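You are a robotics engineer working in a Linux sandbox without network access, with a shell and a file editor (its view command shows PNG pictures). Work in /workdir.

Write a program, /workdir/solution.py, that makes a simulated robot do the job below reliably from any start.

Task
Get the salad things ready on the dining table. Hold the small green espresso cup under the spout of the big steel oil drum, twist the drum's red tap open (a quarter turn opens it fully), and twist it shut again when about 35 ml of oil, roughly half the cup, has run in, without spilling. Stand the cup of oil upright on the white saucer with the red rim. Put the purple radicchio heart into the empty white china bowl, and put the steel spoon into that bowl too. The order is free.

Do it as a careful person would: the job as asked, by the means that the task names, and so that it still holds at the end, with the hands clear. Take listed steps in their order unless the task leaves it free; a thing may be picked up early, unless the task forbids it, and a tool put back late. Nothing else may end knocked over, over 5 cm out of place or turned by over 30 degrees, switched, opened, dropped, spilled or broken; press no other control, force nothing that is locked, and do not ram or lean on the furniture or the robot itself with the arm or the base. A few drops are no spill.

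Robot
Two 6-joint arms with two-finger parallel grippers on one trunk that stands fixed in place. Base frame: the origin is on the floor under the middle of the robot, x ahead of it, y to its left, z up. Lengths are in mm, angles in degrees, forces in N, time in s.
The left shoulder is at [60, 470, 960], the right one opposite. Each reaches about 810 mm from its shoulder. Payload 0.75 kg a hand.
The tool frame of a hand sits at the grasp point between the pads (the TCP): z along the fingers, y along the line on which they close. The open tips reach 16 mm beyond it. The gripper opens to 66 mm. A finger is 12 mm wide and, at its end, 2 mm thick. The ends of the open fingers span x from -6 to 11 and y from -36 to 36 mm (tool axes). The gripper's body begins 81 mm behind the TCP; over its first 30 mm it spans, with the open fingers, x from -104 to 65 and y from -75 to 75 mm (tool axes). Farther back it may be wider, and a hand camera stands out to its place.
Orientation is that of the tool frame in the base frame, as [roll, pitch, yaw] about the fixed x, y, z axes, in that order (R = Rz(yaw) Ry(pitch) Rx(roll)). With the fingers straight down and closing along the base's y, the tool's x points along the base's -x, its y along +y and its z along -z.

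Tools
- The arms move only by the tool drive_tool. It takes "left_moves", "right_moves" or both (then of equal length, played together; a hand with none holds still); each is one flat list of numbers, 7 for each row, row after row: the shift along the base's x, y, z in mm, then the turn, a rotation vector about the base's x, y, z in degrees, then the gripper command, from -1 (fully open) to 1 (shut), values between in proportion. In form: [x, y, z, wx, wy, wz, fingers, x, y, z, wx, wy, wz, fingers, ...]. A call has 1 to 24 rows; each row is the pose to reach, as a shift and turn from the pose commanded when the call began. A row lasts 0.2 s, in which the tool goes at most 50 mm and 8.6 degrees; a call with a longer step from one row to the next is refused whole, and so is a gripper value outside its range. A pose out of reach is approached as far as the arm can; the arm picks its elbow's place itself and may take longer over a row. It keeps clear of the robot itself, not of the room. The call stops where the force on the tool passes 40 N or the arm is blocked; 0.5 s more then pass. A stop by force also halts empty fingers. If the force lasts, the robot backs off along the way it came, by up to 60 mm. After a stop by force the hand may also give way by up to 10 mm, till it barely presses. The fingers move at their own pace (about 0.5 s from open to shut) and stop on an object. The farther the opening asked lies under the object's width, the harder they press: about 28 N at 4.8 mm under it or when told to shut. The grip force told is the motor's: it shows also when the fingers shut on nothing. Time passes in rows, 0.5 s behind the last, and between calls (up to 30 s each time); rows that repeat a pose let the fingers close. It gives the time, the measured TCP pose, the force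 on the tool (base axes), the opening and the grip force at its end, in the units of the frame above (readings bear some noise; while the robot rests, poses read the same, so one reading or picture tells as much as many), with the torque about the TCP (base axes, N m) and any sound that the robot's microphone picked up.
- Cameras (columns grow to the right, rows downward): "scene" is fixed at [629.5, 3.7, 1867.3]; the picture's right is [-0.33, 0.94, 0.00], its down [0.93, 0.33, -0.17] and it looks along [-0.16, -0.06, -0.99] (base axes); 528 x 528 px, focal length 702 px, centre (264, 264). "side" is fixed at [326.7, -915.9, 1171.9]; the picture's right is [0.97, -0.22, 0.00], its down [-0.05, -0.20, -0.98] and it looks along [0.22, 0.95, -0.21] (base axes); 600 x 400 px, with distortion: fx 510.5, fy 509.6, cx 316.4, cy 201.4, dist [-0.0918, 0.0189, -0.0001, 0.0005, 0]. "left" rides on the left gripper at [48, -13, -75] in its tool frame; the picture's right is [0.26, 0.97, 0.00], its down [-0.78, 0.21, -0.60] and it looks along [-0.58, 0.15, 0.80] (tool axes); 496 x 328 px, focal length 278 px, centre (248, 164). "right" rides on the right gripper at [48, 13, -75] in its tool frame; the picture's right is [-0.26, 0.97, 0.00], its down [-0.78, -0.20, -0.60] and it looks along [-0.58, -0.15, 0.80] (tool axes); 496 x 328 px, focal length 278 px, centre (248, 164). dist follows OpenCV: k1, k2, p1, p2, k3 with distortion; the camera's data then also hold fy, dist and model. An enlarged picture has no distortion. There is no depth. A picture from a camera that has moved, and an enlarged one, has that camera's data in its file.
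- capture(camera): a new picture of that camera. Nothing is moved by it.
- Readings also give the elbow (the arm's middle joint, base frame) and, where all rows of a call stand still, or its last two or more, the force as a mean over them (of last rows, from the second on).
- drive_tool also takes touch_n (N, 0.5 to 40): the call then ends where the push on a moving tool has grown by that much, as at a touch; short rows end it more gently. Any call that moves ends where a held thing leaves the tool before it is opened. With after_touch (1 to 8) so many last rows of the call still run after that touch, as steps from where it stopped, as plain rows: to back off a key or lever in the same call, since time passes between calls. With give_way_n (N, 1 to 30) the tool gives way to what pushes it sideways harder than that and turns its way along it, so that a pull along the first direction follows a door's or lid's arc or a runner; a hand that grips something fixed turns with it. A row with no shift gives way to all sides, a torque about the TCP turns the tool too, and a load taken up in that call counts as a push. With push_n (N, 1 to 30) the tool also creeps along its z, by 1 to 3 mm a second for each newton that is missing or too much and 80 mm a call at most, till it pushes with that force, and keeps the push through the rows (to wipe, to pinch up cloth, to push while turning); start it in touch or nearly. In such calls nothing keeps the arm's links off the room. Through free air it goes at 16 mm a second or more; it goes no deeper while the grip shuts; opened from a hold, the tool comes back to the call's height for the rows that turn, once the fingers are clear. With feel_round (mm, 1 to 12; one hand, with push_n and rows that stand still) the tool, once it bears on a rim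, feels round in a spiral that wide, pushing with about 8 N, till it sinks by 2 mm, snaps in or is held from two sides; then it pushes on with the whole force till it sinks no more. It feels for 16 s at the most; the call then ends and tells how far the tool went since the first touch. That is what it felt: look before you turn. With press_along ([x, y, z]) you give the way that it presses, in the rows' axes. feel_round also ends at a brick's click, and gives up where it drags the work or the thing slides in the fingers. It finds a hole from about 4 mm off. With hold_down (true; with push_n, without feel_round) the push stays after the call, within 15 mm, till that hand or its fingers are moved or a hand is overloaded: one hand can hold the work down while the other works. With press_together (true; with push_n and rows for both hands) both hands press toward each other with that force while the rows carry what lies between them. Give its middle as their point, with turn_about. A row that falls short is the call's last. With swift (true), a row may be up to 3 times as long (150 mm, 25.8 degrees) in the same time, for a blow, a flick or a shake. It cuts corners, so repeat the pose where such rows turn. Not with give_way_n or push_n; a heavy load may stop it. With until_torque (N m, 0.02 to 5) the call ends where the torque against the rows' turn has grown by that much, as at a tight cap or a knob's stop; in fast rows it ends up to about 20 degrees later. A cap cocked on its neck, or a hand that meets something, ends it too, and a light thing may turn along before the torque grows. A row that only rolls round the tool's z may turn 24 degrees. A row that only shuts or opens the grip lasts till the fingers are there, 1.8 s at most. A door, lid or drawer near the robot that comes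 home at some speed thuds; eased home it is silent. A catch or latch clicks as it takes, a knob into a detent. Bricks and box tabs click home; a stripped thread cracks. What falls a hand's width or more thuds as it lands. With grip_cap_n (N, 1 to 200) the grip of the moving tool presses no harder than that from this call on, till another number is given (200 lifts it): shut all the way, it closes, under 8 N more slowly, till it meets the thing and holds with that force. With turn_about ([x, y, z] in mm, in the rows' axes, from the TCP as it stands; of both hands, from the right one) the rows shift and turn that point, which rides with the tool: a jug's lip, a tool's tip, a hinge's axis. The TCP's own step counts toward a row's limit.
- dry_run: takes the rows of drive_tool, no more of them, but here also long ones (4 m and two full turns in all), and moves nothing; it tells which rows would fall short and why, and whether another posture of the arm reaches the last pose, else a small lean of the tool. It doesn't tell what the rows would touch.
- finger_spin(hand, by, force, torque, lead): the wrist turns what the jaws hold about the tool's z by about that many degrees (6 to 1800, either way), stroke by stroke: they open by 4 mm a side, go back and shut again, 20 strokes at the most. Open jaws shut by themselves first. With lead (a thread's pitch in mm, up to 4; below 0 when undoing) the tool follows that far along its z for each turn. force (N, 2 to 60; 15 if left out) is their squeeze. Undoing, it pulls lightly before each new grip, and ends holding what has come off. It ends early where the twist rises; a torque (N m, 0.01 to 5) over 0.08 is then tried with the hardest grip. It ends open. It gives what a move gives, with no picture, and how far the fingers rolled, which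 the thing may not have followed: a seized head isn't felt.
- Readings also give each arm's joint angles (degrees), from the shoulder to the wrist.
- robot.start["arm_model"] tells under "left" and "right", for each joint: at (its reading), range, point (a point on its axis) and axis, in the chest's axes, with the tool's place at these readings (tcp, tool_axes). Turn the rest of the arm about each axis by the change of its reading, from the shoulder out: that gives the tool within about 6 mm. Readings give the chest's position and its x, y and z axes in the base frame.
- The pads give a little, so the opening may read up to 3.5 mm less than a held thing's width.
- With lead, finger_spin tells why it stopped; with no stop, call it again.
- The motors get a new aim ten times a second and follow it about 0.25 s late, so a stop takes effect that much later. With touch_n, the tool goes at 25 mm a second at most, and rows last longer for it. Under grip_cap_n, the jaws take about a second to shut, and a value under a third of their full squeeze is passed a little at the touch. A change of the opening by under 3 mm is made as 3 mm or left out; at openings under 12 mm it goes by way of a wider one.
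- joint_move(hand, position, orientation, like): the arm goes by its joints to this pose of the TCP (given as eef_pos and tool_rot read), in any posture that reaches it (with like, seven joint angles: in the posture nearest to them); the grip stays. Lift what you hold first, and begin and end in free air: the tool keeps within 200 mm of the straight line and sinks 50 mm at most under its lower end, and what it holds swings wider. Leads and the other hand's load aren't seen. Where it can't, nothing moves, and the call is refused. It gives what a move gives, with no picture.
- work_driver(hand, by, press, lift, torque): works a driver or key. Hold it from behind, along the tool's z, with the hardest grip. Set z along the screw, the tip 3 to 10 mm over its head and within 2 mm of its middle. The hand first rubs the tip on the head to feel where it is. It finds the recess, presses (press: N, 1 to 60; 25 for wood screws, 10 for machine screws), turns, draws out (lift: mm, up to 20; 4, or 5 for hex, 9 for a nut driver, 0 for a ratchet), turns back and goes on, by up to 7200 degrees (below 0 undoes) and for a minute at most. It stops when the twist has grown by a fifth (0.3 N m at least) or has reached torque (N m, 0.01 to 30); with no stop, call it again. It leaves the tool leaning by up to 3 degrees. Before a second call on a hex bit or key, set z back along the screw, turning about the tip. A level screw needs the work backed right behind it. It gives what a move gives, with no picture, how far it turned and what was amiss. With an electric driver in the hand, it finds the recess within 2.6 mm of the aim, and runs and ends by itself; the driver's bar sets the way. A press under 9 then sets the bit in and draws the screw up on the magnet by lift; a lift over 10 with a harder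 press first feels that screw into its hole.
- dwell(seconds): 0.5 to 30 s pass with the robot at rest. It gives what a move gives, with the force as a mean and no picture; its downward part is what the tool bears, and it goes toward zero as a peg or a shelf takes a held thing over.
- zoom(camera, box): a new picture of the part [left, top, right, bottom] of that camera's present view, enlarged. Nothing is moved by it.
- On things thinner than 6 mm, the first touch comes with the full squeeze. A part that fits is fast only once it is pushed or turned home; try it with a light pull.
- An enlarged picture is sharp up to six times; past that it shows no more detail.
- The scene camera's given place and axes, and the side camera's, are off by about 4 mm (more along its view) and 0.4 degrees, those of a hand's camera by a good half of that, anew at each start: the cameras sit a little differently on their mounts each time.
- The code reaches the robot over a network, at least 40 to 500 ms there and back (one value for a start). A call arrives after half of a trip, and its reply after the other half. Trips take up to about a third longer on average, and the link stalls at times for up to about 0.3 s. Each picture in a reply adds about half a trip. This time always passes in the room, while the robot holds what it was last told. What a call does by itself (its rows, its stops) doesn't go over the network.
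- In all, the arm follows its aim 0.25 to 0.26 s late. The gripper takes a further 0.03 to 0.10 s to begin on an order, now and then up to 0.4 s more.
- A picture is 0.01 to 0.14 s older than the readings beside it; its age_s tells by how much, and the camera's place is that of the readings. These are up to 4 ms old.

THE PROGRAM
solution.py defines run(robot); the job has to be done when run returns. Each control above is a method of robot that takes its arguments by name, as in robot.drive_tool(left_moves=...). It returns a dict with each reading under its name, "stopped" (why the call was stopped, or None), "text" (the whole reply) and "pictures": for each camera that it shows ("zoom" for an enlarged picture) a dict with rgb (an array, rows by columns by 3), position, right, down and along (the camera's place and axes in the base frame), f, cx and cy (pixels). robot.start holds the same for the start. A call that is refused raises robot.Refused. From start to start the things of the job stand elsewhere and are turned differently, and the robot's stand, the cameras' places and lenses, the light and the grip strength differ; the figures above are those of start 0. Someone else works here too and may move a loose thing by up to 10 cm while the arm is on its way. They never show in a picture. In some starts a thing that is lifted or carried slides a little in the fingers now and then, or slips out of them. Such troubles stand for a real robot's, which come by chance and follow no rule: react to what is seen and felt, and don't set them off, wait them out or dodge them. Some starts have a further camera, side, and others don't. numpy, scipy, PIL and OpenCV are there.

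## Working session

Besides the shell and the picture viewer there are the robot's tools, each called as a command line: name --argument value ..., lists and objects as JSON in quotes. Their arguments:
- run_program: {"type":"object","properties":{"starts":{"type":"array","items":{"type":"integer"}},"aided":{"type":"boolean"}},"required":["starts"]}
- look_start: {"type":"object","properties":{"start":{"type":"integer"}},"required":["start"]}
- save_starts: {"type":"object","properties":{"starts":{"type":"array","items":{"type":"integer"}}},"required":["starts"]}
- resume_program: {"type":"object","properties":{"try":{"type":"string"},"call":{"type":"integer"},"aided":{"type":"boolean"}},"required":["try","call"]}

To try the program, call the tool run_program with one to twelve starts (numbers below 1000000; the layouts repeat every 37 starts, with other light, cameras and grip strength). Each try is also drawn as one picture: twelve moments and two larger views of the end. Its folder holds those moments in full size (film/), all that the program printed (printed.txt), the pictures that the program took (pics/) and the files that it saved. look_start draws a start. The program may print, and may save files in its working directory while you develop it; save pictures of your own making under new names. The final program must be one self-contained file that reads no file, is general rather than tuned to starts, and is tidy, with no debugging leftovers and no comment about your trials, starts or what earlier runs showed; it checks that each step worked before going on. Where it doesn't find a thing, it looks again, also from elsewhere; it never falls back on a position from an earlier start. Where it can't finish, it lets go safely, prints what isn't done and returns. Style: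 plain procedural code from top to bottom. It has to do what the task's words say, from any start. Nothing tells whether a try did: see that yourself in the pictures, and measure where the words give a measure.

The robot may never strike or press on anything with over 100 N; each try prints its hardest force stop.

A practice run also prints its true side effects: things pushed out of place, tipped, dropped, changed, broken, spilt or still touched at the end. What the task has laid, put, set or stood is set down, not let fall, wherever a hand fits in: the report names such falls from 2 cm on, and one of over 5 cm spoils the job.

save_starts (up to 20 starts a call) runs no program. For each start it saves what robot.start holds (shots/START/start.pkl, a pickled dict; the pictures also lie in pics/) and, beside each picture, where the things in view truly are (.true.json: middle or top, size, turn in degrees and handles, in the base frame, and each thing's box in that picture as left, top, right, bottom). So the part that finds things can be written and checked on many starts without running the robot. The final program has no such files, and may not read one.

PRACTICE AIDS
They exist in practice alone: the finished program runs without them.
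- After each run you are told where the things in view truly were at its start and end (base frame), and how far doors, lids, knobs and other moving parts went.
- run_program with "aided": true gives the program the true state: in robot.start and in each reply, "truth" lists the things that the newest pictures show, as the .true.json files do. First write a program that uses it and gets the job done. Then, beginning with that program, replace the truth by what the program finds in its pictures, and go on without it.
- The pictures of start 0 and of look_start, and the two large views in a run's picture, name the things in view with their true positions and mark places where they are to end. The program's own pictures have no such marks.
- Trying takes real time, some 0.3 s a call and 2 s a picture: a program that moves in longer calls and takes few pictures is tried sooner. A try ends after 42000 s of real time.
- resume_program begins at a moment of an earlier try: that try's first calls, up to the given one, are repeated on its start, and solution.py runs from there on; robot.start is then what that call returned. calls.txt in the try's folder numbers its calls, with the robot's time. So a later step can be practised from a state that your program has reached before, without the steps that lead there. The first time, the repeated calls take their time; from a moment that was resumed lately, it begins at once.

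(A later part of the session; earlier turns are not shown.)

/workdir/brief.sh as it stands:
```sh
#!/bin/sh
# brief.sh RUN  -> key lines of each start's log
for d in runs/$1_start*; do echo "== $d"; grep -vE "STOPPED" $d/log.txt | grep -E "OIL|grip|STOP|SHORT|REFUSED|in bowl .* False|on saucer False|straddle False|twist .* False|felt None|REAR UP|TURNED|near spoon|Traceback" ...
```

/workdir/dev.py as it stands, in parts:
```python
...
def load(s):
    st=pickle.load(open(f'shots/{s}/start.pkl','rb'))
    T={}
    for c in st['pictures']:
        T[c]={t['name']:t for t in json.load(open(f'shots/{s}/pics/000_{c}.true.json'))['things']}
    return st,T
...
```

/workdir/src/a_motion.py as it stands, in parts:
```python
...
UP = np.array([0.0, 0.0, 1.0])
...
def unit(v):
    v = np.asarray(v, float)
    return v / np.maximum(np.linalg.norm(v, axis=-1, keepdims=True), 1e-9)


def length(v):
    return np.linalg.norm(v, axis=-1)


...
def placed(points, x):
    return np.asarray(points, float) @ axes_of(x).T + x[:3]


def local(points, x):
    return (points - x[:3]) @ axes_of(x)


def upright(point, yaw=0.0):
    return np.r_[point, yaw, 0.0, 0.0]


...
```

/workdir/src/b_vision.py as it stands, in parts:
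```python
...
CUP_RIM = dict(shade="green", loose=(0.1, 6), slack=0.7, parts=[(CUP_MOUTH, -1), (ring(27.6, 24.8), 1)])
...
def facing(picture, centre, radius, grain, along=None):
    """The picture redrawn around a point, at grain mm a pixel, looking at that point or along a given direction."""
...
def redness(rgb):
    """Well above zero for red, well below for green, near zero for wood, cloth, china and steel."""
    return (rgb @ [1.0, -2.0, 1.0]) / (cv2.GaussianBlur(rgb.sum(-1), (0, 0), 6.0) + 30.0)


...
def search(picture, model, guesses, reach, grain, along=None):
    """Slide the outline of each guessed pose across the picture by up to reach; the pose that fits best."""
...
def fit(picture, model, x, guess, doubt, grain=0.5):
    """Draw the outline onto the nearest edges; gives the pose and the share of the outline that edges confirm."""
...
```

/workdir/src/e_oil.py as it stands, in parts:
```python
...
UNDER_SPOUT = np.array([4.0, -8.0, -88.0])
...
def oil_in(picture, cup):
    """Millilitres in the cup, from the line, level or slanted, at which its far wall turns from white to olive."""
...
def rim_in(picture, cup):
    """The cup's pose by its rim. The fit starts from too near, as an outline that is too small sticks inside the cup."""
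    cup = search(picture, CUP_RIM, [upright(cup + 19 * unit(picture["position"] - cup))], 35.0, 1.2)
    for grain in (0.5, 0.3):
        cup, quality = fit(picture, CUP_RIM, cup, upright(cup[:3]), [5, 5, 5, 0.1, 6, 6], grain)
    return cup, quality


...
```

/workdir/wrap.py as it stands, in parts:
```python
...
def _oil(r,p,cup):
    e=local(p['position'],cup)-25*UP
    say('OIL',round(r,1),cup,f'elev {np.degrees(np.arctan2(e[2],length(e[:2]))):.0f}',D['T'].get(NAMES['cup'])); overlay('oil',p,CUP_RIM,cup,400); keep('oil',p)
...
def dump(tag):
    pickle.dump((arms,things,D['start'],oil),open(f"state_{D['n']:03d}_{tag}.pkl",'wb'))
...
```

run_program --starts '[123,124,125,126,127,128,129,130,131,132,133,134]' --aided true

```text
start 123: the program ran to its end; ended at 375 s after 190 calls; force stops 0; side effects: none; picture: runs/048_start123/film.png
truly, at the start (base frame, mm): espresso cup middle [440.0, 133.0, 816.0], turned 128.0 degrees; saucer middle [496.0, -3.0, 797.0], turned -138.0 degrees; radicchio heart middle [658.0, -35.0, 816.0], turned 135.0 degrees; china bowl middle [700.0, -219.0, 829.0], turned 135.0 degrees; spoon middle [483.0, -136.0, 799.0], turned 130.0 degrees; oil tap middle [592.0, 54.0, 904.0], turned to 0.0 degrees (shut 0.0, open 90.0)
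truly, at the end (base frame, mm): espresso cup middle [496.0, 3.0, 824.0], turned 99.0 degrees; saucer middle [496.0, -3.0, 797.0], turned -138.0 degrees; radicchio heart middle [697.0, -190.0, 822.0], turned 88.0 degrees; china bowl middle [700.0, -220.0, 829.0], turned 134.0 degrees; spoon middle [729.0, -264.0, 846.0], turned 144.0 degrees; oil drum middle [718.0, 182.0, 1032.0], turned -44.0 degrees
truly, parts that move: oil tap turns from 0 (shut) to 90 (open) degrees: 0 at the start, 0 to 0 on the way, -0 at the end
solution.py:1443: UserWarning: Gimbal lock detected. Setting third angle to zero since it is not possible to uniquely determine all angles.
  r=f(*a,**k); after(r,*a,**k); return r

start 124: the program ran to its end; ended at 322 s after 205 calls; force stops 0; side effects: none; picture: runs/048_start124/film.png
truly, at the start (base frame, mm): espresso cup middle [460.0, 134.0, 816.0], turned 135.0 degrees; saucer middle [380.0, 13.0, 797.0], turned -161.0 degrees; radicchio heart middle [658.0, -35.0, 816.0], turned 135.0 degrees; china bowl middle [700.0, -219.0, 829.0], turned 135.0 degrees; spoon middle [527.0, -112.0, 799.0], turned 76.0 degrees; oil tap middle [592.0, 54.0, 904.0], turned to 0.0 degrees (shut 0.0, open 90.0)
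truly, at the end (base frame, mm): espresso cup middle [384.0, 20.0, 824.0], turned 92.0 degrees; saucer middle [380.0, 13.0, 797.0], turned -161.0 degrees; radicchio heart middle [730.0, -212.0, 834.0], turned 124.0 degrees; china bowl middle [701.0, -222.0, 829.0], turned 135.0 degrees; spoon middle [702.0, -265.0, 844.0], turned 112.0 degrees; oil drum middle [718.0, 181.0, 1032.0], turned -44.0 degrees
truly, parts that move: oil tap turns from 0 (shut) to 90 (open) degrees: 0 at the start, 0 to 0.1 on the way, 0 at the end

start 125: the program ran to its end; ended at 318 s after 191 calls; force stops 0; side effects: none; picture: runs/048_start125/film.png
truly, at the start (base frame, mm): espresso cup middle [525.0, 106.0, 816.0], turned 120.0 degrees; saucer middle [385.0, 91.0, 797.0], turned 137.0 degrees; radicchio heart middle [609.0, 24.0, 816.0], turned 137.0 degrees; china bowl middle [735.0, -184.0, 829.0], turned 135.0 degrees; spoon middle [526.0, -66.0, 799.0], turned -23.0 degrees; oil tap middle [627.0, 90.0, 904.0], turned to 0.0 degrees (shut 0.0, open 90.0)
truly, at the end (base frame, mm): espresso cup middle [390.0, 94.0, 824.0], turned 107.0 degrees; saucer middle [385.0, 90.0, 797.0], turned 137.0 degrees; radicchio heart middle [730.0, -208.0, 824.0], turned 117.0 degrees; china bowl middle [733.0, -185.0, 829.0], turned 135.0 degrees; spoon middle [712.0, -142.0, 847.0], turned -49.0 degrees; oil tap middle [626.0, 92.0, 904.0], turned to -0.0 degrees (shut 0.0, open 90.0); oil drum middle [753.0, 217.0, 1032.0], turned -46.0 degrees
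truly, parts that move: oil tap turns from 0 (shut) to 90 (open) degrees: 0 at the start, 0 to 0.7 on the way, -0 at the end

start 126: the program ran to its end; ended at 390 s after 214 calls; force stops 0; side effects: none; picture: runs/048_start126/film.png
truly, at the start (base frame, mm): espresso cup middle [460.0, 98.0, 816.0], turned -127.0 degrees; saucer middle [354.0, 24.0, 797.0], turned 148.0 degrees; radicchio heart middle [658.0, -35.0, 816.0], turned 135.0 degrees; china bowl middle [700.0, -219.0, 829.0], turned 135.0 degrees; spoon middle [461.0, -23.0, 799.0], turned -134.0 degrees; oil tap middle [592.0, 54.0, 904.0], turned to 0.0 degrees (shut 0.0, open 90.0)
truly, at the end (base frame, mm): espresso cup middle [364.0, 16.0, 824.0], turned -82.0 degrees; saucer middle [354.0, 24.0, 797.0], turned 148.0 degrees; radicchio heart middle [696.0, -253.0, 828.0], turned 143.0 degrees; china bowl middle [701.0, -222.0, 829.0], turned 136.0 degrees; spoon middle [717.0, -180.0, 846.0], turned -121.0 degrees; oil drum middle [718.0, 182.0, 1032.0], turned -45.0 degrees
truly, parts that move: oil tap turns from 0 (shut) to 90 (open) degrees: 0 at the start, 0 to 0 on the way, -0 at the end

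start 127: the program ran to its end; ended at 327 s after 189 calls; force stops 0; side effects: none; picture: runs/048_start127/film.png
truly, at the start (base frame, mm): espresso cup middle [460.0, 134.0, 816.0], turned 135.0 degrees; saucer middle [366.0, 43.0, 797.0], turned 95.0 degrees; radicchio heart middle [658.0, -35.0, 816.0], turned 135.0 degrees; china bowl middle [700.0, -219.0, 829.0], turned 135.0 degrees; spoon middle [496.0, -107.0, 799.0], turned 1.0 degrees; oil tap middle [592.0, 54.0, 904.0], turned to 0.0 degrees (shut 0.0, open 90.0)
truly, at the end (base frame, mm): espresso cup middle [371.0, 47.0, 824.0], turned 93.0 degrees; saucer middle [366.0, 43.0, 797.0], turned 95.0 degrees; radicchio heart middle [671.0, -236.0, 827.0], turned 130.0 degrees; china bowl middle [699.0, -219.0, 829.0], turned 135.0 degrees; spoon middle [734.0, -241.0, 844.0], turned 127.0 degrees; oil drum middle [718.0, 182.0, 1032.0], turned -44.0 degrees
truly, parts that move: oil tap turns from 0 (shut) to 90 (open) degrees: 0 at the start, 0 to 0 on the way, 0 at the end

start 128: the program ran to its end; ended at 358 s after 191 calls; force stops 0; side effects: none; picture: runs/048_start128/film.png
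truly, at the start (base frame, mm): espresso cup middle [460.0, 134.0, 816.0], turned 135.0 degrees; saucer middle [409.0, -11.0, 797.0], turned -162.0 degrees; radicchio heart middle [658.0, -35.0, 816.0], turned 135.0 degrees; china bowl middle [700.0, -219.0, 829.0], turned 135.0 degrees; spoon middle [552.0, -135.0, 799.0], turned 48.0 degrees; oil tap middle [592.0, 54.0, 904.0], turned to 0.0 degrees (shut 0.0, open 90.0)
truly, at the end (base frame, mm): espresso cup middle [409.0, -7.0, 824.0], turned 96.0 degrees; saucer middle [409.0, -11.0, 797.0], turned -162.0 degrees; radicchio heart middle [672.0, -202.0, 829.0], turned 108.0 degrees; china bowl middle [699.0, -220.0, 829.0], turned 135.0 degrees; spoon middle [736.0, -254.0, 846.0], turned 136.0 degrees; oil drum middle [717.0, 181.0, 1032.0], turned -46.0 degrees; oil tap middle [589.0, 56.0, 904.0], turned to -0.0 degrees (shut 0.0, open 90.0)
truly, parts that move: oil tap turns from 0 (shut) to 90 (open) degrees: 0 at the start, 0 to 7.4 on the way, -0 at the end

start 129: the program ran to its end; ended at 394 s after 213 calls; force stops 0; side effects: none; picture: runs/048_start129/film.png
truly, at the start (base frame, mm): espresso cup middle [460.0, 134.0, 816.0], turned 135.0 degrees; saucer middle [403.0, 4.0, 797.0], turned 109.0 degrees; radicchio heart middle [658.0, -35.0, 816.0], turned 135.0 degrees; china bowl middle [700.0, -219.0, 829.0], turned 135.0 degrees; spoon middle [530.0, -132.0, 799.0], turned 36.0 degrees; oil tap middle [592.0, 54.0, 904.0], turned to 0.0 degrees (shut 0.0, open 90.0)
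truly, at the end (base frame, mm): espresso cup middle [405.0, 9.0, 824.0], turned 98.0 degrees; saucer middle [403.0, 4.0, 797.0], turned 109.0 degrees; radicchio heart middle [667.0, -225.0, 825.0], turned 125.0 degrees; china bowl middle [699.0, -219.0, 829.0], turned 135.0 degrees; spoon middle [735.0, -241.0, 844.0], turned 125.0 degrees; oil drum middle [718.0, 183.0, 1032.0], turned -44.0 degrees
truly, parts that move: oil tap turns from 0 (shut) to 90 (open) degrees: 0 at the start, 0 to 0 on the way, -0 at the end

start 130: the program ran to its end; ended at 323 s after 192 calls; force stops 0; side effects: none; picture: runs/048_start130/film.png
truly, at the start (base frame, mm): espresso cup middle [526.0, 40.0, 816.0], turned -46.0 degrees; saucer middle [416.0, 103.0, 797.0], turned 57.0 degrees; radicchio heart middle [658.0, -35.0, 816.0], turned 135.0 degrees; china bowl middle [700.0, -219.0, 829.0], turned 135.0 degrees; spoon middle [520.0, -89.0, 799.0], turned 146.0 degrees; oil tap middle [592.0, 54.0, 904.0], turned to 0.0 degrees (shut 0.0, open 90.0); oil drum middle [718.0, 181.0, 1032.0], turned -45.0 degrees
truly, at the end (base frame, mm): espresso cup middle [428.0, 94.0, 824.0], turned 1.0 degrees; saucer middle [416.0, 103.0, 797.0], turned 57.0 degrees; radicchio heart middle [705.0, -191.0, 823.0], turned 155.0 degrees; china bowl middle [697.0, -216.0, 829.0], turned 132.0 degrees; spoon middle [718.0, -258.0, 846.0], turned 146.0 degrees; oil drum middle [718.0, 182.0, 1032.0], turned -44.0 degrees
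truly, parts that move: oil tap turns from 0 (shut) to 90 (open) degrees: 0 at the start, 0 to 0 on the way, 0 at the end

start 131: the program ran to its end; ended at 329 s after 188 calls; force stops 0; side effects: none; picture: runs/048_start131/film.png
truly, at the start (base frame, mm): espresso cup middle [460.0, 134.0, 816.0], turned 135.0 degrees; saucer middle [491.0, -4.0, 797.0], turned -34.0 degrees; radicchio heart middle [658.0, -35.0, 816.0], turned 135.0 degrees; china bowl middle [700.0, -219.0, 829.0], turned 135.0 degrees; spoon middle [516.0, -120.0, 799.0], turned -135.0 degrees; oil tap middle [592.0, 54.0, 904.0], turned to 0.0 degrees (shut 0.0, open 90.0)
truly, at the end (base frame, mm): espresso cup middle [491.0, 4.0, 824.0], turned 92.0 degrees; saucer middle [491.0, -4.0, 797.0], turned -34.0 degrees; radicchio heart middle [728.0, -214.0, 831.0], turned 123.0 degrees; china bowl middle [701.0, -223.0, 829.0], turned 131.0 degrees; spoon middle [720.0, -270.0, 845.0], turned 140.0 degrees; oil drum middle [718.0, 182.0, 1032.0], turned -44.0 degrees
truly, parts that move: oil tap turns from 0 (shut) to 90 (open) degrees: 0 at the start, 0 to 0 on the way, 0 at the end

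start 132: the program ran to its end; ended at 315 s after 195 calls; force stops 0; side effects: none; picture: runs/048_start132/film.png
truly, at the start (base frame, mm): espresso cup middle [458.0, 103.0, 816.0], turned -48.0 degrees; saucer middle [382.0, 28.0, 797.0], turned 135.0 degrees; radicchio heart middle [658.0, -35.0, 816.0], turned 135.0 degrees; china bowl middle [700.0, -219.0, 829.0], turned 135.0 degrees; spoon middle [491.0, -75.0, 799.0], turned -138.0 degrees; oil tap middle [592.0, 54.0, 904.0], turned to 0.0 degrees (shut 0.0, open 90.0); oil drum middle [718.0, 181.0, 1032.0], turned -45.0 degrees
truly, at the end (base frame, mm): espresso cup middle [391.0, 21.0, 824.0], turned -83.0 degrees; saucer middle [382.0, 28.0, 797.0], turned 135.0 degrees; radicchio heart middle [708.0, -197.0, 829.0], turned 152.0 degrees; china bowl middle [695.0, -218.0, 829.0], turned 135.0 degrees; spoon middle [716.0, -256.0, 844.0], turned 143.0 degrees; oil drum middle [716.0, 183.0, 1032.0], turned -45.0 degrees; oil tap middle [590.0, 57.0, 904.0], turned to 0.0 degrees (shut 0.0, open 90.0)
truly, parts that move: oil tap turns from 0 (shut) to 90 (open) degrees: 0 at the start, 0 to 0 on the way, 0 at the end
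solution.py:1443: UserWarning: Gimbal lock detected. Setting third angle to zero since it is not possible to uniquely determine all angles.
  r=f(*a,**k); after(r,*a,**k); return r

start 133: the program ran to its end; ended at 370 s after 199 calls; force stops 0; side effects: none; picture: runs/048_start133/film.png
truly, at the start (base frame, mm): espresso cup middle [429.0, 87.0, 816.0], turned -53.0 degrees; saucer middle [331.0, 37.0, 797.0], turned -43.0 degrees; radicchio heart middle [658.0, -35.0, 816.0], turned 135.0 degrees; china bowl middle [700.0, -219.0, 829.0], turned 135.0 degrees; spoon middle [529.0, -118.0, 799.0], turned -134.0 degrees; oil tap middle [592.0, 54.0, 904.0], turned to 0.0 degrees (shut 0.0, open 90.0)
truly, at the end (base frame, mm): espresso cup middle [336.0, 20.0, 824.0], turned -78.0 degrees; saucer middle [331.0, 37.0, 797.0], turned -43.0 degrees; radicchio heart middle [716.0, -210.0, 822.0], turned 135.0 degrees; china bowl middle [697.0, -224.0, 829.0], turned 130.0 degrees; spoon middle [715.0, -272.0, 847.0], turned 143.0 degrees; oil drum middle [718.0, 182.0, 1032.0], turned -45.0 degrees
truly, parts that move: oil tap turns from 0 (shut) to 90 (open) degrees: 0 at the start, 0 to 0 on the way, 0 at the end

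start 134: the program ran to its end; ended at 340 s after 204 calls; force stops 0; side effects: none; picture: runs/048_start134/film.png
truly, at the start (base frame, mm): espresso cup middle [460.0, 134.0, 816.0], turned 135.0 degrees; saucer middle [388.0, -8.0, 797.0], turned -30.0 degrees; radicchio heart middle [658.0, -35.0, 816.0], turned 135.0 degrees; china bowl middle [700.0, -219.0, 829.0], turned 135.0 degrees; spoon middle [513.0, -110.0, 799.0], turned 74.0 degrees; oil tap middle [592.0, 54.0, 904.0], turned to 0.0 degrees (shut 0.0, open 90.0)
truly, at the end (base frame, mm): espresso cup middle [391.0, -3.0, 824.0], turned 92.0 degrees; saucer middle [388.0, -8.0, 797.0], turned -30.0 degrees; radicchio heart middle [675.0, -190.0, 829.0], turned 115.0 degrees; china bowl middle [700.0, -219.0, 829.0], turned 135.0 degrees; spoon middle [726.0, -254.0, 844.0], turned 132.0 degrees; oil drum middle [718.0, 182.0, 1032.0], turned -44.0 degrees
truly, parts that move: oil tap turns from 0 (shut) to 90 (open) degrees: 0 at the start, 0 to 0 on the way, -0 at the end
```

```bash
cd /workdir; ./brief.sh 048 | cut -c1-900; echo; grep -E "swivel r|lever angle|twist" runs/048_start128/log.txt | cut -c1-260; grep -E "top radicchio|stayed" runs/048_start125/log.txt | cut -c1-150
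```

```text
== runs/048_start123
[19 26s] near spoon q0.87 err [ 1.2  0.4 -0.1]; [30 52s] near spoon q0.88 err [ 1.   0.2 -0.1]; [38 70s] grip spoon True 3.5 bias [ 2.2  0.4 -2.1]; [63 122s] grip radicchio True 56.9 bias [ 1.7 -0.5 -2.4]; [88 172s] grip cup True 51.9 bias [ 2.6 14.3 -4.1]; [99 196s] grip cup True 51.7 bias [ 4.2 12.2 -2.7]; [139 273s] OIL 10.9 elev 46 ; [150 295s] OIL 27.9 elev 46 ; [161 315s] OIL 33.0 elev 46 ; 
== runs/048_start124
[19 18s] near spoon q0.87 err [ 4.7  3.8 -0. ]; [28 34s] grip spoon True 3.6 bias [ -2.  -13.5   0.4]; [54 80s] grip radicchio True 57.0 bias [-14.7 -10.3  -4.1]; [79 121s] grip cup True 52.8 bias [-9.7 -9.6  7.2]; [90 142s] grip cup True 52.8 bias [-12.9 -15.8   9.2]; [132 209s] OIL 12.2 elev 47 ; [145 229s] OIL 27.9 elev 47 ; [156 245s] OIL 31.7 elev 48 ; [172 265s] OIL 40.8 elev 45 ; 
== runs/048_start125
[19 20s] near spoon q0.90 err [ 0.1  4.9 -0. ]; [27 35s] grip spoon True 0.0 bias [ 0.6 -4.5  0.2]; [53 81s] grip radicchio True 56.5 bias [ -1.6 -10.5  -2.4]; [77 124s] grip cup True 52.5 bias [ -6.  -23.3  -1.8]; [89 146s] grip cup True 52.4 bias [ -5.  -23.1  -1.6]; [130 217s] OIL 10.2 elev 48 ; [142 237s] OIL 25.9 elev 48 ; [157 258s] OIL 33.8 elev 48 ; 
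== runs/048_start126
[18 22s] near spoon q0.78 err [-5.  -6.7 -0. ]; [27 39s] grip spoon True 3.1 bias [ 2.1 -5.9 -3.2]; [54 92s] grip radicchio True 57.5 bias [ 6.9 -8.2 -5.5]; [79 139s] grip cup True 53.0 bias [ 8.5 -5.6 -1.5]; [90 166s] TURNED CUP; [101 184s] grip cup True 51.7 bias [14.3 -6.5 -1.4]; [113 209s] grip cup True 51.3 bias [13.  -9.  -3.8]; [155 284s] OIL 10.9 elev 47 ; [169 308s] OIL 24.3 elev 47 ; [180 327s] OIL 34.7 elev 47 ; 
== runs/048_start127
[18 19s] near spoon q0.91 err [-0.   2.9 -0. ]; [27 36s] grip spoon True 3.5 bias [ 7.2  9.5 -0.3]; [55 91s] grip radicchio True 53.4 bias [-2.8 -6.   0. ]; [81 135s] grip cup True 51.9 bias [ 5.3 -2.5 -5.1]; [93 160s] grip cup True 51.9 bias [ 4.8  2.1 -6.1]; [134 230s] OIL 10.2 elev 49 ; [145 249s] OIL 24.3 elev 49 ; [158 269s] OIL 36.0 elev 49 ; 
== runs/048_start128
[18 22s] near spoon q0.94 err [-1.5 11.9  0. ]; [26 39s] grip spoon True 3.9 bias [1.8 8.6 5. ]; [53 95s] grip radicchio True 53.5 bias [  2.1 -13.9  -3.5]; [78 143s] grip cup True 52.9 bias [ 5.9  2.4 -2.6]; [89 166s] grip cup True 52.9 bias [ 7.2  2.3 -0.8]; [132 246s] OIL 11.9 elev 49 ; [148 273s] OIL 26.3 elev 49 ; [161 296s] OIL 33.8 elev 49 ; 
== runs/048_start129
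[18 22s] near spoon q0.88 err [3.  3.3 0. ]; [27 40s] grip spoon True 3.9 bias [ 6.5  5.1 -1.3]; [54 97s] grip radicchio True 55.5 bias [-2.6  5.2 -2.8]; [80 145s] grip cup True 53.4 bias [ 5.4 12.2 -2. ]; [91 168s] grip cup True 52.8 bias [ 5.   9.8 -2.8]; [139 258s] OIL 11.5 elev 48 ; [159 295s] OIL 25.5 elev 48 ; [179 331s] OIL 34.7 elev 48 ; 
== runs/048_start130
[19 20s] near spoon q0.88 err [-3.2  8.2 -0. ]; [28 36s] grip spoon True 3.1 bias [ 2.8  3.4 -0.3]; [54 84s] grip radicchio True 59.4 bias [-9.9 -0.4 -0.8]; [82 132s] grip cup True 51.7 bias [ 1.3 -8.7  0.3]; [96 161s] grip cup True 51.4 bias [ 8.1 -5.7 -0.6]; [137 230s] OIL 11.2 elev 48 ; [149 249s] OIL 24.3 elev 48 ; [160 266s] OIL 34.3 elev 48 ; 
== runs/048_start131
[18 20s] near spoon q0.80 err [ 4.3 -6.2 -0. ]; [27 37s] grip spoon True 3.5 bias [ 5.9 -3.3 -2.6]; [53 87s] grip radicchio True 59.2 bias [-10.9  13.7  -1.2]; [78 131s] grip cup True 52.5 bias [ 2.6 21.8  2.6]; [89 154s] grip cup True 52.2 bias [ 3.7 19.7  7.1]; [130 228s] OIL 12.2 elev 44 ; [145 251s] OIL 25.5 elev 44 ; [158 272s] OIL 34.7 elev 42 ; 
== runs/048_start132
[18 17s] near spoon q0.86 err [-2.7  2.7 -0. ]; [27 34s] grip spoon True 3.9 bias [ 1.  -1.   0.1]; [54 81s] grip radicchio True 55.9 bias [  6.2 -16.2  -2.8]; [80 125s] grip cup True 52.5 bias [-14.2 -34.   13.5]; [94 152s] grip cup True 54.6 bias [-21.1 -38.4  14.5]; [136 221s] OIL 11.5 elev 49 ; [149 240s] OIL 24.7 elev 49 ; [161 259s] OIL 35.1 elev 49 ; 
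== runs/048_start133
[18 22s] near spoon q0.82 err [-6.9 -5.1 -0. ]; [27 42s] near spoon q0.88 err [-6.7 -4.9 -0. ]; [35 60s] grip spoon True 3.4 bias [ 1.2 -9.1 -2.2]; [61 111s] grip radicchio True 59.3 bias [-6.   8.8 -3.3]; [87 159s] grip cup True 53.2 bias [ 3.2 -3.8  4.6]; [98 182s] grip cup True 53.2 bias [-0.8 -6.2  4. ]; [140 260s] OIL 12.6 elev 45 ; [153 283s] OIL 26.7 elev 45 ; [167 305s] OIL 33.4 elev 45 ; 
== runs/048_start134
[19 19s] near spoon q0.75 err [-2.8 -3.5 -0. ]; [30 39s] near spoon q0.78 err [-3.5 -3.5 -0. ]; [38 54s] grip spoon True 3.9 bias [-1.6  0.8 -1.8]; [65 104s] grip radicchio True 58.2 bias [-1.   3.7 -5.4]; [90 146s] grip cup True 52.2 bias [ 5.4  0.4 -3.8]; [102 169s] grip cup True 52.2 bias [ 5.2  2.  -3.9]; [143 239s] OIL 9.6 elev 46 ; [157 260s] OIL 25.9 elev 46 ; [170 279s] OIL 35.6 elev 45 ; 

[124 234s]   swivel r [ 1.  11.5 19.  19. ] -> -2.6 at [582.8  34.3 917.4] gap 27.2 dq [-0.1, 0.0, 0.0, -0.1, -0.7, -0.3, 0.4] F [ -5. -10.  -2.] tap -0.0 [606.0, 72.0, 902.0]
[125 238s]   swivel r [ -6.6 -29.1 -46.7 -46.7 -46.7 -46.7 -46.7 -46.7 -46.7 -46.7 -46.7 -24.7  -0.6  16.4  16.4] -> -3.0 at [583.3  34.2 919. ] gap 26.9 dq [-0.2, 0.0, 0.0, -0.2, 0.1, -0.1, -0.3] F [ 8. -2.  1.] tap 0.9 [607.0, 73.0, 903.0]
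[126 239s]   swivel r [-5.6  9.9 22.4 22.4] -> -3.2 at [583.4  34.1 917.4] gap 27.2 dq [-0.2, 0.0, 0.0, 0.1, 0.6, -0.5, -0.9] F [ 7. -3. -1.] tap -0.0 [607.0, 72.0, 902.0]
[126 239s] twist 8 True
[127 241s]   swivel r [-4. -4. -4.] -> -3.0 at [585.6  31.9 918. ] gap 38.1 dq [-0.3, 0.0, 0.0, 0.0, 0.4, 0.0, -0.7] F [-7. -2. -2.] tap 0.0 [607.0, 71.0, 902.0]
[130 246s] lever angle 0.8
[140 261s]   swivel r [ 1.  11.5 19.  19. ] -> -3.5 at [582.6  35.3 915.6] gap 26.9 dq [-0.2, 0.0, 0.0, 0.1, -0.3, -0.3, 0.0] F [-13. -16.   1.] tap -0.0 [606.0, 73.0, 902.0]
[141 265s]   swivel r [ -7.5 -30.  -47.7 -47.7 -47.7 -47.7 -47.7 -47.7 -47.7 -47.7 -47.7 -47.7 -47.7 -25.6  -1.5  15.5  15.5] -> -6.3 at [584.2  33.  915.2] gap 26.6 dq [-0.4, 0.0, 0.0, 0.2, -0.2, -0.3, 0.0] F [-1. -9. -2.] tap 7.4 [606.0, 73.0, 902.0]
[142 266s]   swivel r [-6.5  9.  21.5 21.5] -> -3.5 at [582.6  35.3 915.1] gap 26.9 dq [-0.1, 0.0, 0.0, 0.2, -0.6, -0.5, 0.3] F [-2. -8. -2.] tap -0.0 [606.0, 73.0, 902.0]
[142 266s] twist 10 True
[143 268s]   swivel r [-4. -4. -4.] -> -3.9 at [584.9  32.8 915.4] gap 37.8 dq [-0.3, 0.0, 0.0, 0.0, 0.4, 0.1, -0.5] F [-2.  0. -2.] tap 0.0 [607.0, 72.0, 902.0]
[146 273s] lever angle 0.4
[153 284s]   swivel r [ 1.  11.5 19.  19. ] -> -2.1 at [581.2  35.7 917.3] gap 26.6 dq [-0.1, 0.0, 0.0, -0.1, -0.4, -0.4, 0.4] F [ 3. -8.  1.] tap -0.0 [605.0, 74.0, 903.0]
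[154 288s]   swivel r [ -6.1 -28.3 -45.8 -45.8 -45.8 -45.8 -45.8 -45.8 -45.8 -24.   -0.1  16.9  16.9] -> -3.1 at [581.6  34.7 918. ] gap 26.3 dq [-0.2, 0.0, 0.0, -0.4, -0.8, 0.1, 0.6] F [ -5. -11.   0.] tap -0.0 [606.0, 73.0, 902.0]
[155 289s]   swivel r [-5.1 10.4 22.9 22.9] -> -2.2 at [581.4  35.8 918.4] gap 26.6 dq [0.0, 0.0, 0.0, -0.4, -1.1, -0.2, 0.8] F [ 1. -9.  1.] tap -0.0 [605.0, 74.0, 902.0]
[155 289s] twist 6 True
[156 291s]   swivel r [-4. -4. -4.] -> -2.1 at [582.4  34.6 918.4] gap 37.5 dq [-0.2, 0.0, 0.0, 0.1, 0.1, -0.1, -0.5] F [-10.  -6.  -1.] tap 0.0 [606.0, 72.0, 902.0]
[159 296s] lever angle -0.0
[191 357s] lever angle -1.0
[10 4s] top radicchio [610.4  33.7 816.   53.8] q1.00 true [ 609.   24.  816. -133.    1.] err [1.4 9.7 0. ]
[20 20s] stayed spoon True
[44 61s] top radicchio [610.4  33.7 816.   53.9] q1.00 true [ 609.   24.  816. -133.    1.] err [1.4 9.7 0. ]
[49 74s] top radicchio [610.5  33.7 816.   53.1] q1.00 true [ 609.   24.  816. -133.    1.] err [1.5 9.7 0. ]
[49 74s] stayed radicchio True
[73 116s] stayed cup True
[176 295s] stayed saucer True
```

```bash
cd /workdir; d=runs/048_start124; grep -E "swivel r|lever angle|twist|OIL|cup is off" $d/log.txt | sed -E "s/\{'name.*//" | cut -c1-250; ls $d | grep -E "oil"; python - <<'EOF'
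from PIL import Image
import glob
fs=sorted(glob.glob('/workdir/runs/048_start124/o*_oil.png'))
im=Image.new('RGB',(400*len(fs),400))
for i,f in enumerate(fs): im.paste(Image.open(f),(400*i,0))
im.save('/tmp/oil124.png')
EOF
```

```text
[100 158s] cup is off False [  7.3  -2.7 -81. ]
[105 172s] cup is off False [  6.6  -2.  -79. ]
[119 191s] cup is off False [  5.2  -0.6 -80. ]
[124 199s]   swivel r [ 1.  11.5 19.  19. ] -> 4.6 at [573.4  40.1 906.6] gap 27.0 dq [0.4, 0.0, 0.0, -0.4, -1.0, 0.2, 0.8] F [-14. -15.  -0.] tap -0.0 [608.0, 72.0, 903.0]
[125 202s]   swivel r [  0.6 -21.9 -39.5 -39.5 -39.5 -39.5 -39.5 -39.5 -39.5 -39.5 -39.5 -17.5   6.6  23.6  23.6] -> 3.8 at [574.2  39.8 907.3] gap 26.8 dq [0.3, 0.0, 0.0, -0.4, -0.4, 0.1, 0.1] F [-1. -7. -0.] tap 0.1 [608.0, 72.0, 902.0]
[126 204s]   swivel r [ 1.6 17.1 29.6 29.6] -> 4.4 at [573.8  40.3 907.3] gap 27.2 dq [0.4, 0.0, 0.0, -0.4, -0.7, 0.1, 0.5] F [ -2. -10.  -1.] tap -0.0 [607.0, 72.0, 902.0]
[126 204s] twist 8 True
[127 205s]   swivel r [-4. -4. -4.] -> -3.2 at [576.3  38.6 909.2] gap 38.2 dq [-0.3, 0.0, 0.0, -0.2, 0.0, 0.1, 0.0] F [-14.  -8.  -1.] tap 0.0 [609.0, 71.0, 902.0]
[130 209s] lever angle -0.2
[132 209s] OIL 12.2 [603.1  61.4 826.4  -0.   -0.2   0.3] elev 47 
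[133 209s] cup is off False [  5.9  -1.3 -80. ]
[138 219s]   swivel r [ 1.  11.5 19.  19. ] -> 6.9 at [575.5  40.5 904.7] gap 26.2 dq [0.6, 0.0, 0.0, 0.0, -0.6, 0.0, 0.5] F [-2. -7.  1.] tap -0.0 [608.0, 72.0, 903.0]
[139 223s]   swivel r [  2.9 -19.8 -37.6 -37.6 -37.6 -37.6 -37.6 -37.6 -37.6 -37.6 -37.6 -37.6 -37.6 -15.3   8.9  25.9  25.9] -> 7.2 at [576.3  41.7 906.5] gap 26.2 dq [0.7, 0.0, 0.0, -0.1, -0.1, -0.4, 0.1] F [12.  1.  0.] tap -0.0 [608.0, 72.0, 902.
[139 223s] twist 10 True
[140 224s]   swivel r [-4. -4. -4.] -> -2.0 at [576.9  40.1 906.1] gap 38.2 dq [-0.2, 0.0, 0.0, -0.1, -0.9, 0.3, 0.6] F [-2. -0. -1.] tap 0.0 [609.0, 71.0, 902.0]
[143 229s] lever angle 0.2
[145 229s] OIL 27.9 [604.5  61.6 825.1  -0.   -1.7  -1.6] elev 47 
[146 229s] cup is off False [  5.2  -2.  -80. ]
[149 236s]   swivel r [ 1.  11.5 19.  19. ] -> 6.1 at [576.8  41.2 905.9] gap 26.6 dq [0.6, 0.0, 0.0, -0.3, -0.8, -0.2, 0.6] F [ 2. -3. -0.] tap -0.0 [608.0, 72.0, 902.0]
[150 239s]   swivel r [  2.1 -20.  -37.4 -37.4 -37.4 -37.4 -37.4 -15.6   8.1  25.1  25.1] -> 6.7 at [575.7  40.9 903.6] gap 26.6 dq [0.6, 0.0, 0.0, 0.1, -0.6, -0.4, 0.3] F [19.  5. -3.] tap -0.0 [608.0, 72.0, 902.0]
[150 239s] twist 4 True
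[151 240s]   swivel r [-4. -4. -4.] -> -1.6 at [576.6  38.6 900.8] gap 37.8 dq [-0.1, -0.1, 0.0, 0.5, 0.5, -0.3, -0.6] F [10.  6. -3.] tap 0.0 [609.0, 71.0, 902.0]
[154 245s] lever angle 0.2
[156 245s] OIL 31.7 [603.9  62.4 825.5   0.   -0.1  -0.1] elev 48 
[157 245s] cup is off False [  5.2  -2.  -80. ]
[165 257s]   swivel r [ 1.  11.5 19.  19. ] -> 6.0 at [575.6  40.2 906.9] gap 26.6 dq [0.5, 0.0, 0.0, 0.0, 0.4, -0.4, -0.5] F [16.  7. -2.] tap -0.0 [608.0, 71.0, 902.0]
[166 259s]   swivel r [  2.  -19.9 -37.1 -37.1 -37.1 -15.6   8.   25.   25. ] -> 6.4 at [575.4  40.5 906.6] gap 26.8 dq [0.6, 0.0, 0.0, -0.2, -0.9, -0.1, 0.8] F [ -8. -12.  -1.] tap -0.0 [608.0, 72.0, 902.0]
[166 259s] twist 2 True
[167 260s]   swivel r [-4. -4. -4.] -> 1.3 at [574.4  41.6 906.8] gap 37.9 dq [0.2, 0.0, 0.0, 0.0, -0.5, -0.3, 0.4] F [-1. -1. -1.] tap 0.0 [609.0, 70.0, 902.0]
[170 265s] lever angle 0.1
[172 265s] OIL 40.8 [605.6  60.8 824.3  -0.   -3.7  -3.2] elev 45 
[205 322s] lever angle 0.7
k132_oil.pkl
k145_oil.pkl
k156_oil.pkl
k172_oil.pkl
o132_08_oil.png
o145_09_oil.png
o156_10_oil.png
o172_11_oil.png
state_132_measure_oil.pkl
state_145_measure_oil.pkl
state_156_measure_oil.pkl
state_172_measure_oil.pkl
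```

View /tmp/oil124.png

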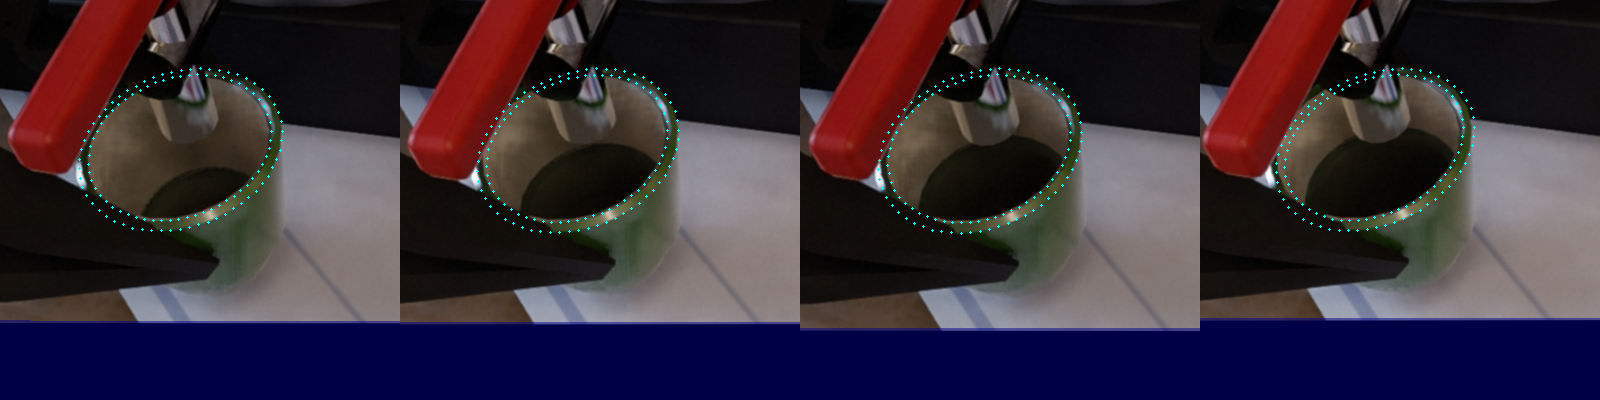

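```bash
cd /workdir; cat to5.py; ls runs/*/k*_oil.pkl | wc -l
```

```text
import glob,pickle,re,sys,warnings; warnings.simplefilter('ignore')
exec(''.join(open(f).read() for f in sorted(glob.glob('src/*.py'))))
np.set_printoptions(precision=1,suppress=True,linewidth=200)
def felt(d,n):
    x=None
    for l in open(d+'/log.txt'):
        m=re.match(r'\[(\d+) \d+s\] felt \[([^\]]*)\]',l)
        if m and int(m.group(1))<n: x=np.array(m.group(2).split(),float)
    return x
def old(p,cup):
    seen=find_near(p,CUP_RIM,cup,35.0)[0]
    return fit(p,CUP_RIM,seen,upright(seen[:3]),[10,10,10,0.1,6,6],0.3)
def new(p,cup): return [rim_in(p,cup[:3])]
def one(f):
    p,T,th,ar=pickle.load(open(f,'rb')); d=f.rsplit('/',1)[0]; n=int(f.rsplit('/',1)[1][1:4])
    lever=felt(d,n); cup=upright(placed(UNDER_SPOUT+8*UP,lever))
    dist=lambda x: length(x[:3]-p['position'])-length(cup[:3]-p['position'])
    x,q=old(p,cup); s=f'{d[5:]:13s} {n} old d{dist(x):4.0f} q{q:.2f} ml {oil_in(p,x):4.1f} |'
    o=new(p,cup); 
    m=[oil_in(p,x) for x,q in o]; m0=oil_in(p,x); d0=dist(x)
    s+=' '.join(f'{dist(x):.0f}:{q:.2f}:{v:.0f}' for (x,q),v in zip(o,m))
    return s,d0,m0,m,[q for x,q in o]
if __name__=='__main__':
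    from multiprocessing import Pool
    R=Pool(2).map(one,sorted(sum([glob.glob(f'runs/{g}/k*_oil.pkl') for g in sys.argv[1:]],[])))
    for s,d0,m0,m,q in R:
        if np.ptp([m0]+m)>1.4 or min(q)<0.5: print(s)
    print('mean diff',np.mean([r[3][0]-r[2] for r in R if abs(r[3][0]-r[2])<3]))
    print(len(R),np.percentile([r[1] for r in R],[0,5,25,50,75,95,100]))
327
```

```bash
cd /workdir; cat > to6.py <<'EOF'
import glob,pickle,re,sys,warnings,os; warnings.simplefilter('ignore')
exec(''.join(open(f).read() for f in sorted(glob.glob('src/*.py'))))
np.set_printoptions(precision=1,suppress=True,linewidth=200)
def context(d,n):
    x=None; sec=0
    for l in open(d+'/log.txt'):
        m=re.match(r'\[(\d+) \d+s\] felt \[([^\]]*)\]',l)
        if m and int(m.group(1))<n: x=np.array(m.group(2).split(),float)
        m=re.match(r'\[(\d+) \d+s\] twist (\d+) True',l)
        if m and int(m.group(1))<n: sec+=0.2*(int(m.group(2))+1)
    return x,sec
_edges=edges
def edges(view,shade,blur):
    if not shade.startswith('rim'): return _edges(view,shade,blur)
    rgb=view['rgb']; k=float(shade[3:])
    layer=9*np.maximum(-redness(rgb),-0.02)-k*np.log(np.minimum(rgb[...,0],np.inf)+20)
    down,right=np.gradient(cv2.GaussianBlur(layer,(0,0),blur)); slope=(right+1j*down)*blur/0.12; slope=slope*np.abs(slope)
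    return view['seen']*slope/(np.abs(slope)+1)
def refit(p,cup,model,doubt=6,grains=(0.5,0.3)):
    for g in grains: cup,q=fit(p,model,cup,upright(cup[:3]),[5,5,5,0.1,doubt,doubt],g)
    return cup,q
def variants(p,under):
    c,q=rim_in(p,under); out=[(c,q)]
    for k in (0.5,1.0):
        m=dict(CUP_RIM,shade=f'rim{k}')
        out.append(refit(p,search(p,CUP_RIM,[upright(under+19*unit(p['position']-under))],35.0,1.2),m))
    m=dict(CUP_RIM,shade='rim1.0',slack=1.0); out.append(refit(p,c,m))
    return out
def one(f):
    p,T,th,ar=pickle.load(open(f,'rb')); d=f.rsplit('/',1)[0]; n=int(f.rsplit('/',1)[1][1:4])
    lever,sec=context(d,n)
    if lever is None: return None
    under=placed(UNDER_SPOUT+8*UP,lever); r=[]
    for c,q in variants(p,under):
        e=local(p['position'],c)-25*UP
        r.append((oil_in(p,c),q,np.degrees(np.arctan2(e[2],length(e[:2]))),length(e),*c))
    return d,n,sec,np.array(r)
if __name__=='__main__':
    from multiprocessing import Pool
    R=[r for r in Pool(2).map(one,sorted(sum([glob.glob(f'runs/{g}/k*_oil.pkl') for g in sys.argv[1:]],[]))) if r]
    pickle.dump(R,open('/tmp/to6.pkl','wb'))
EOF
cat > to6r.py <<'EOF'
import pickle,numpy as np,collections
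np.set_printoptions(precision=2,suppress=True,linewidth=200)
R=pickle.load(open('/tmp/to6.pkl','rb')); G=collections.defaultdict(list)
for d,n,s,r in R: G[d].append((n,s,r))
dev=[];dd=[];qs=[];mm=[];rows=[]
for d,L in G.items():
    if len(L)<3: continue
    A=np.array([r for n,s,r in L]); s=np.array([s for n,s,r in L])
    e=A[:,:,2]-np.median(A[:,:,2],0); dev.append(e); dd.append(A[:,:,3]-np.median(A[:,:,3],0)); qs.append(A[:,:,1]); mm.append(A[:,:,0])
    if np.abs(e).max()>1.6 or np.ptp(A[:,:,0],axis=1).max()>2.2: rows.append((d,s,A))
dev,dd,qs,mm=map(np.vstack,(dev,dd,qs,mm))
print(len(dev),'elev rms',np.sqrt((dev**2).mean(0)),'max',np.abs(dev).max(0),'dist rms',np.sqrt((dd**2).mean(0)),'max',np.abs(dd).max(0))
print('q',qs.mean(0),qs.min(0),'ml diff (high)',np.median((mm-mm[:,:1])[mm[:,0]>30],0))
for d,s,A in rows:
    print(d[5:],s,' | '.join(' '.join(f'{m:.0f}@{e:.0f}' for m,q,e in A[:,k,:3]) for k in range(A.shape[1])))
EOF
time python to6.py '03[6-9]_*' '04*' && python to6r.py
```

```text
196 elev rms [0.43 0.43 0.48 0.5 ] max [2.69 2.6  2.83 3.23] dist rms [1.42 1.54 1.38 1.29] max [ 7.39 10.46  9.12 10.89]
q [0.69 0.69 0.69 0.72] [0.47 0.51 0.51 0.53] ml diff (high) [ 0.    0.   -0.43 -0.43]
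036_start83 [1.8 4.2 5.2 5.6] 12@47 28@46 32@46 37@47 | 12@47 27@47 29@47 36@47 | 11@48 27@47 29@47 36@47 | 11@48 27@47 28@48 36@47
044_start93 [1.8 3.8 5.  5.4 5.4] 13@45 26@46 32@46 36@46 34@47 | 11@47 24@47 32@47 36@46 34@47 | 11@48 24@47 32@47 36@46 34@47 | 14@46 27@47 0@46 0@47 39@44
044_start95 [1.8 4.6 4.6 5.8 5.8] 12@47 30@46 28@47 38@45 36@46 | 12@47 31@46 28@47 35@47 36@46 | 11@48 28@47 28@47 34@47 36@46 | 11@48 0@47 31@46 0@48 36@46
045_start116 [1.8 4.2 6. ] 14@45 25@46 37@47 | 11@47 26@46 33@46 | 10@48 23@46 33@47 | 12@47 27@46 37@47
046_start115 [1.8 3.8 5. ] 14@46 26@45 33@46 | 13@47 25@46 32@46 | 13@47 27@45 32@47 | 14@47 0@44 34@46
047_start121 [1.8 4.2 6.4] 11@47 23@47 34@46 | 11@47 23@47 33@47 | 11@47 22@48 30@50 | 11@47 23@47 31@49
047_start122 [1.8 4.4 5.6] 11@48 27@45 35@45 | 10@48 26@46 34@46 | 10@49 27@46 37@46 | 10@49 27@46 34@46
048_start124 [1.8 4.  5.  5.6] 12@47 28@47 32@48 41@45 | 12@48 27@48 31@49 41@46 | 12@48 26@48 30@49 41@45 | 12@48 28@48 30@49 40@46
real	0m41.687s
user	1m8.373s
sys	0m7.277s
```

```bash
cd /workdir; cat > /tmp/v.py <<'EOF'
import glob,pickle
exec(''.join(open(f).read() for f in sorted(glob.glob('src/*.py'))))
from PIL import Image
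np.set_printoptions(precision=1,suppress=True)
im=Image.new('RGB',(1200,600))
for i,k in enumerate(('k156','k172')):
    p,T,th,ar=pickle.load(open(f'runs/048_start124/{k}_oil.pkl','rb'))
    print(p['position'],p['along'],p['f'],p['rgb'].shape,T['espresso cup'])
    v=facing(p,np.array([604,62,845.]),40,80/600)
    im.paste(Image.fromarray((255*(np.clip(v['rgb'],0,255)/255)**0.5).astype(np.uint8)),(600*i,0))
im.save('/tmp/raw124.png')
EOF
python /tmp/v.py
```

```text
[ 581.2  -91.8 1022.1] [ 0.   0.5 -0.9] 785.2 (328, 496, 3) {'name': 'espresso cup', 'centre': [600.0, 79.0, 824.0], 'size': [77.0, 55.0, 52.0], 'yaw': 111.0, 'tilt': 0, 'foot_top_z': [797.0, 850.0]}
[ 579.6  -93.  1025.9] [ 0.   0.5 -0.9] 806.0 (328, 496, 3) {'name': 'espresso cup', 'centre': [600.0, 79.0, 824.0], 'size': [77.0, 55.0, 52.0], 'yaw': 111.0, 'tilt': 0, 'foot_top_z': [797.0, 850.0]}
```

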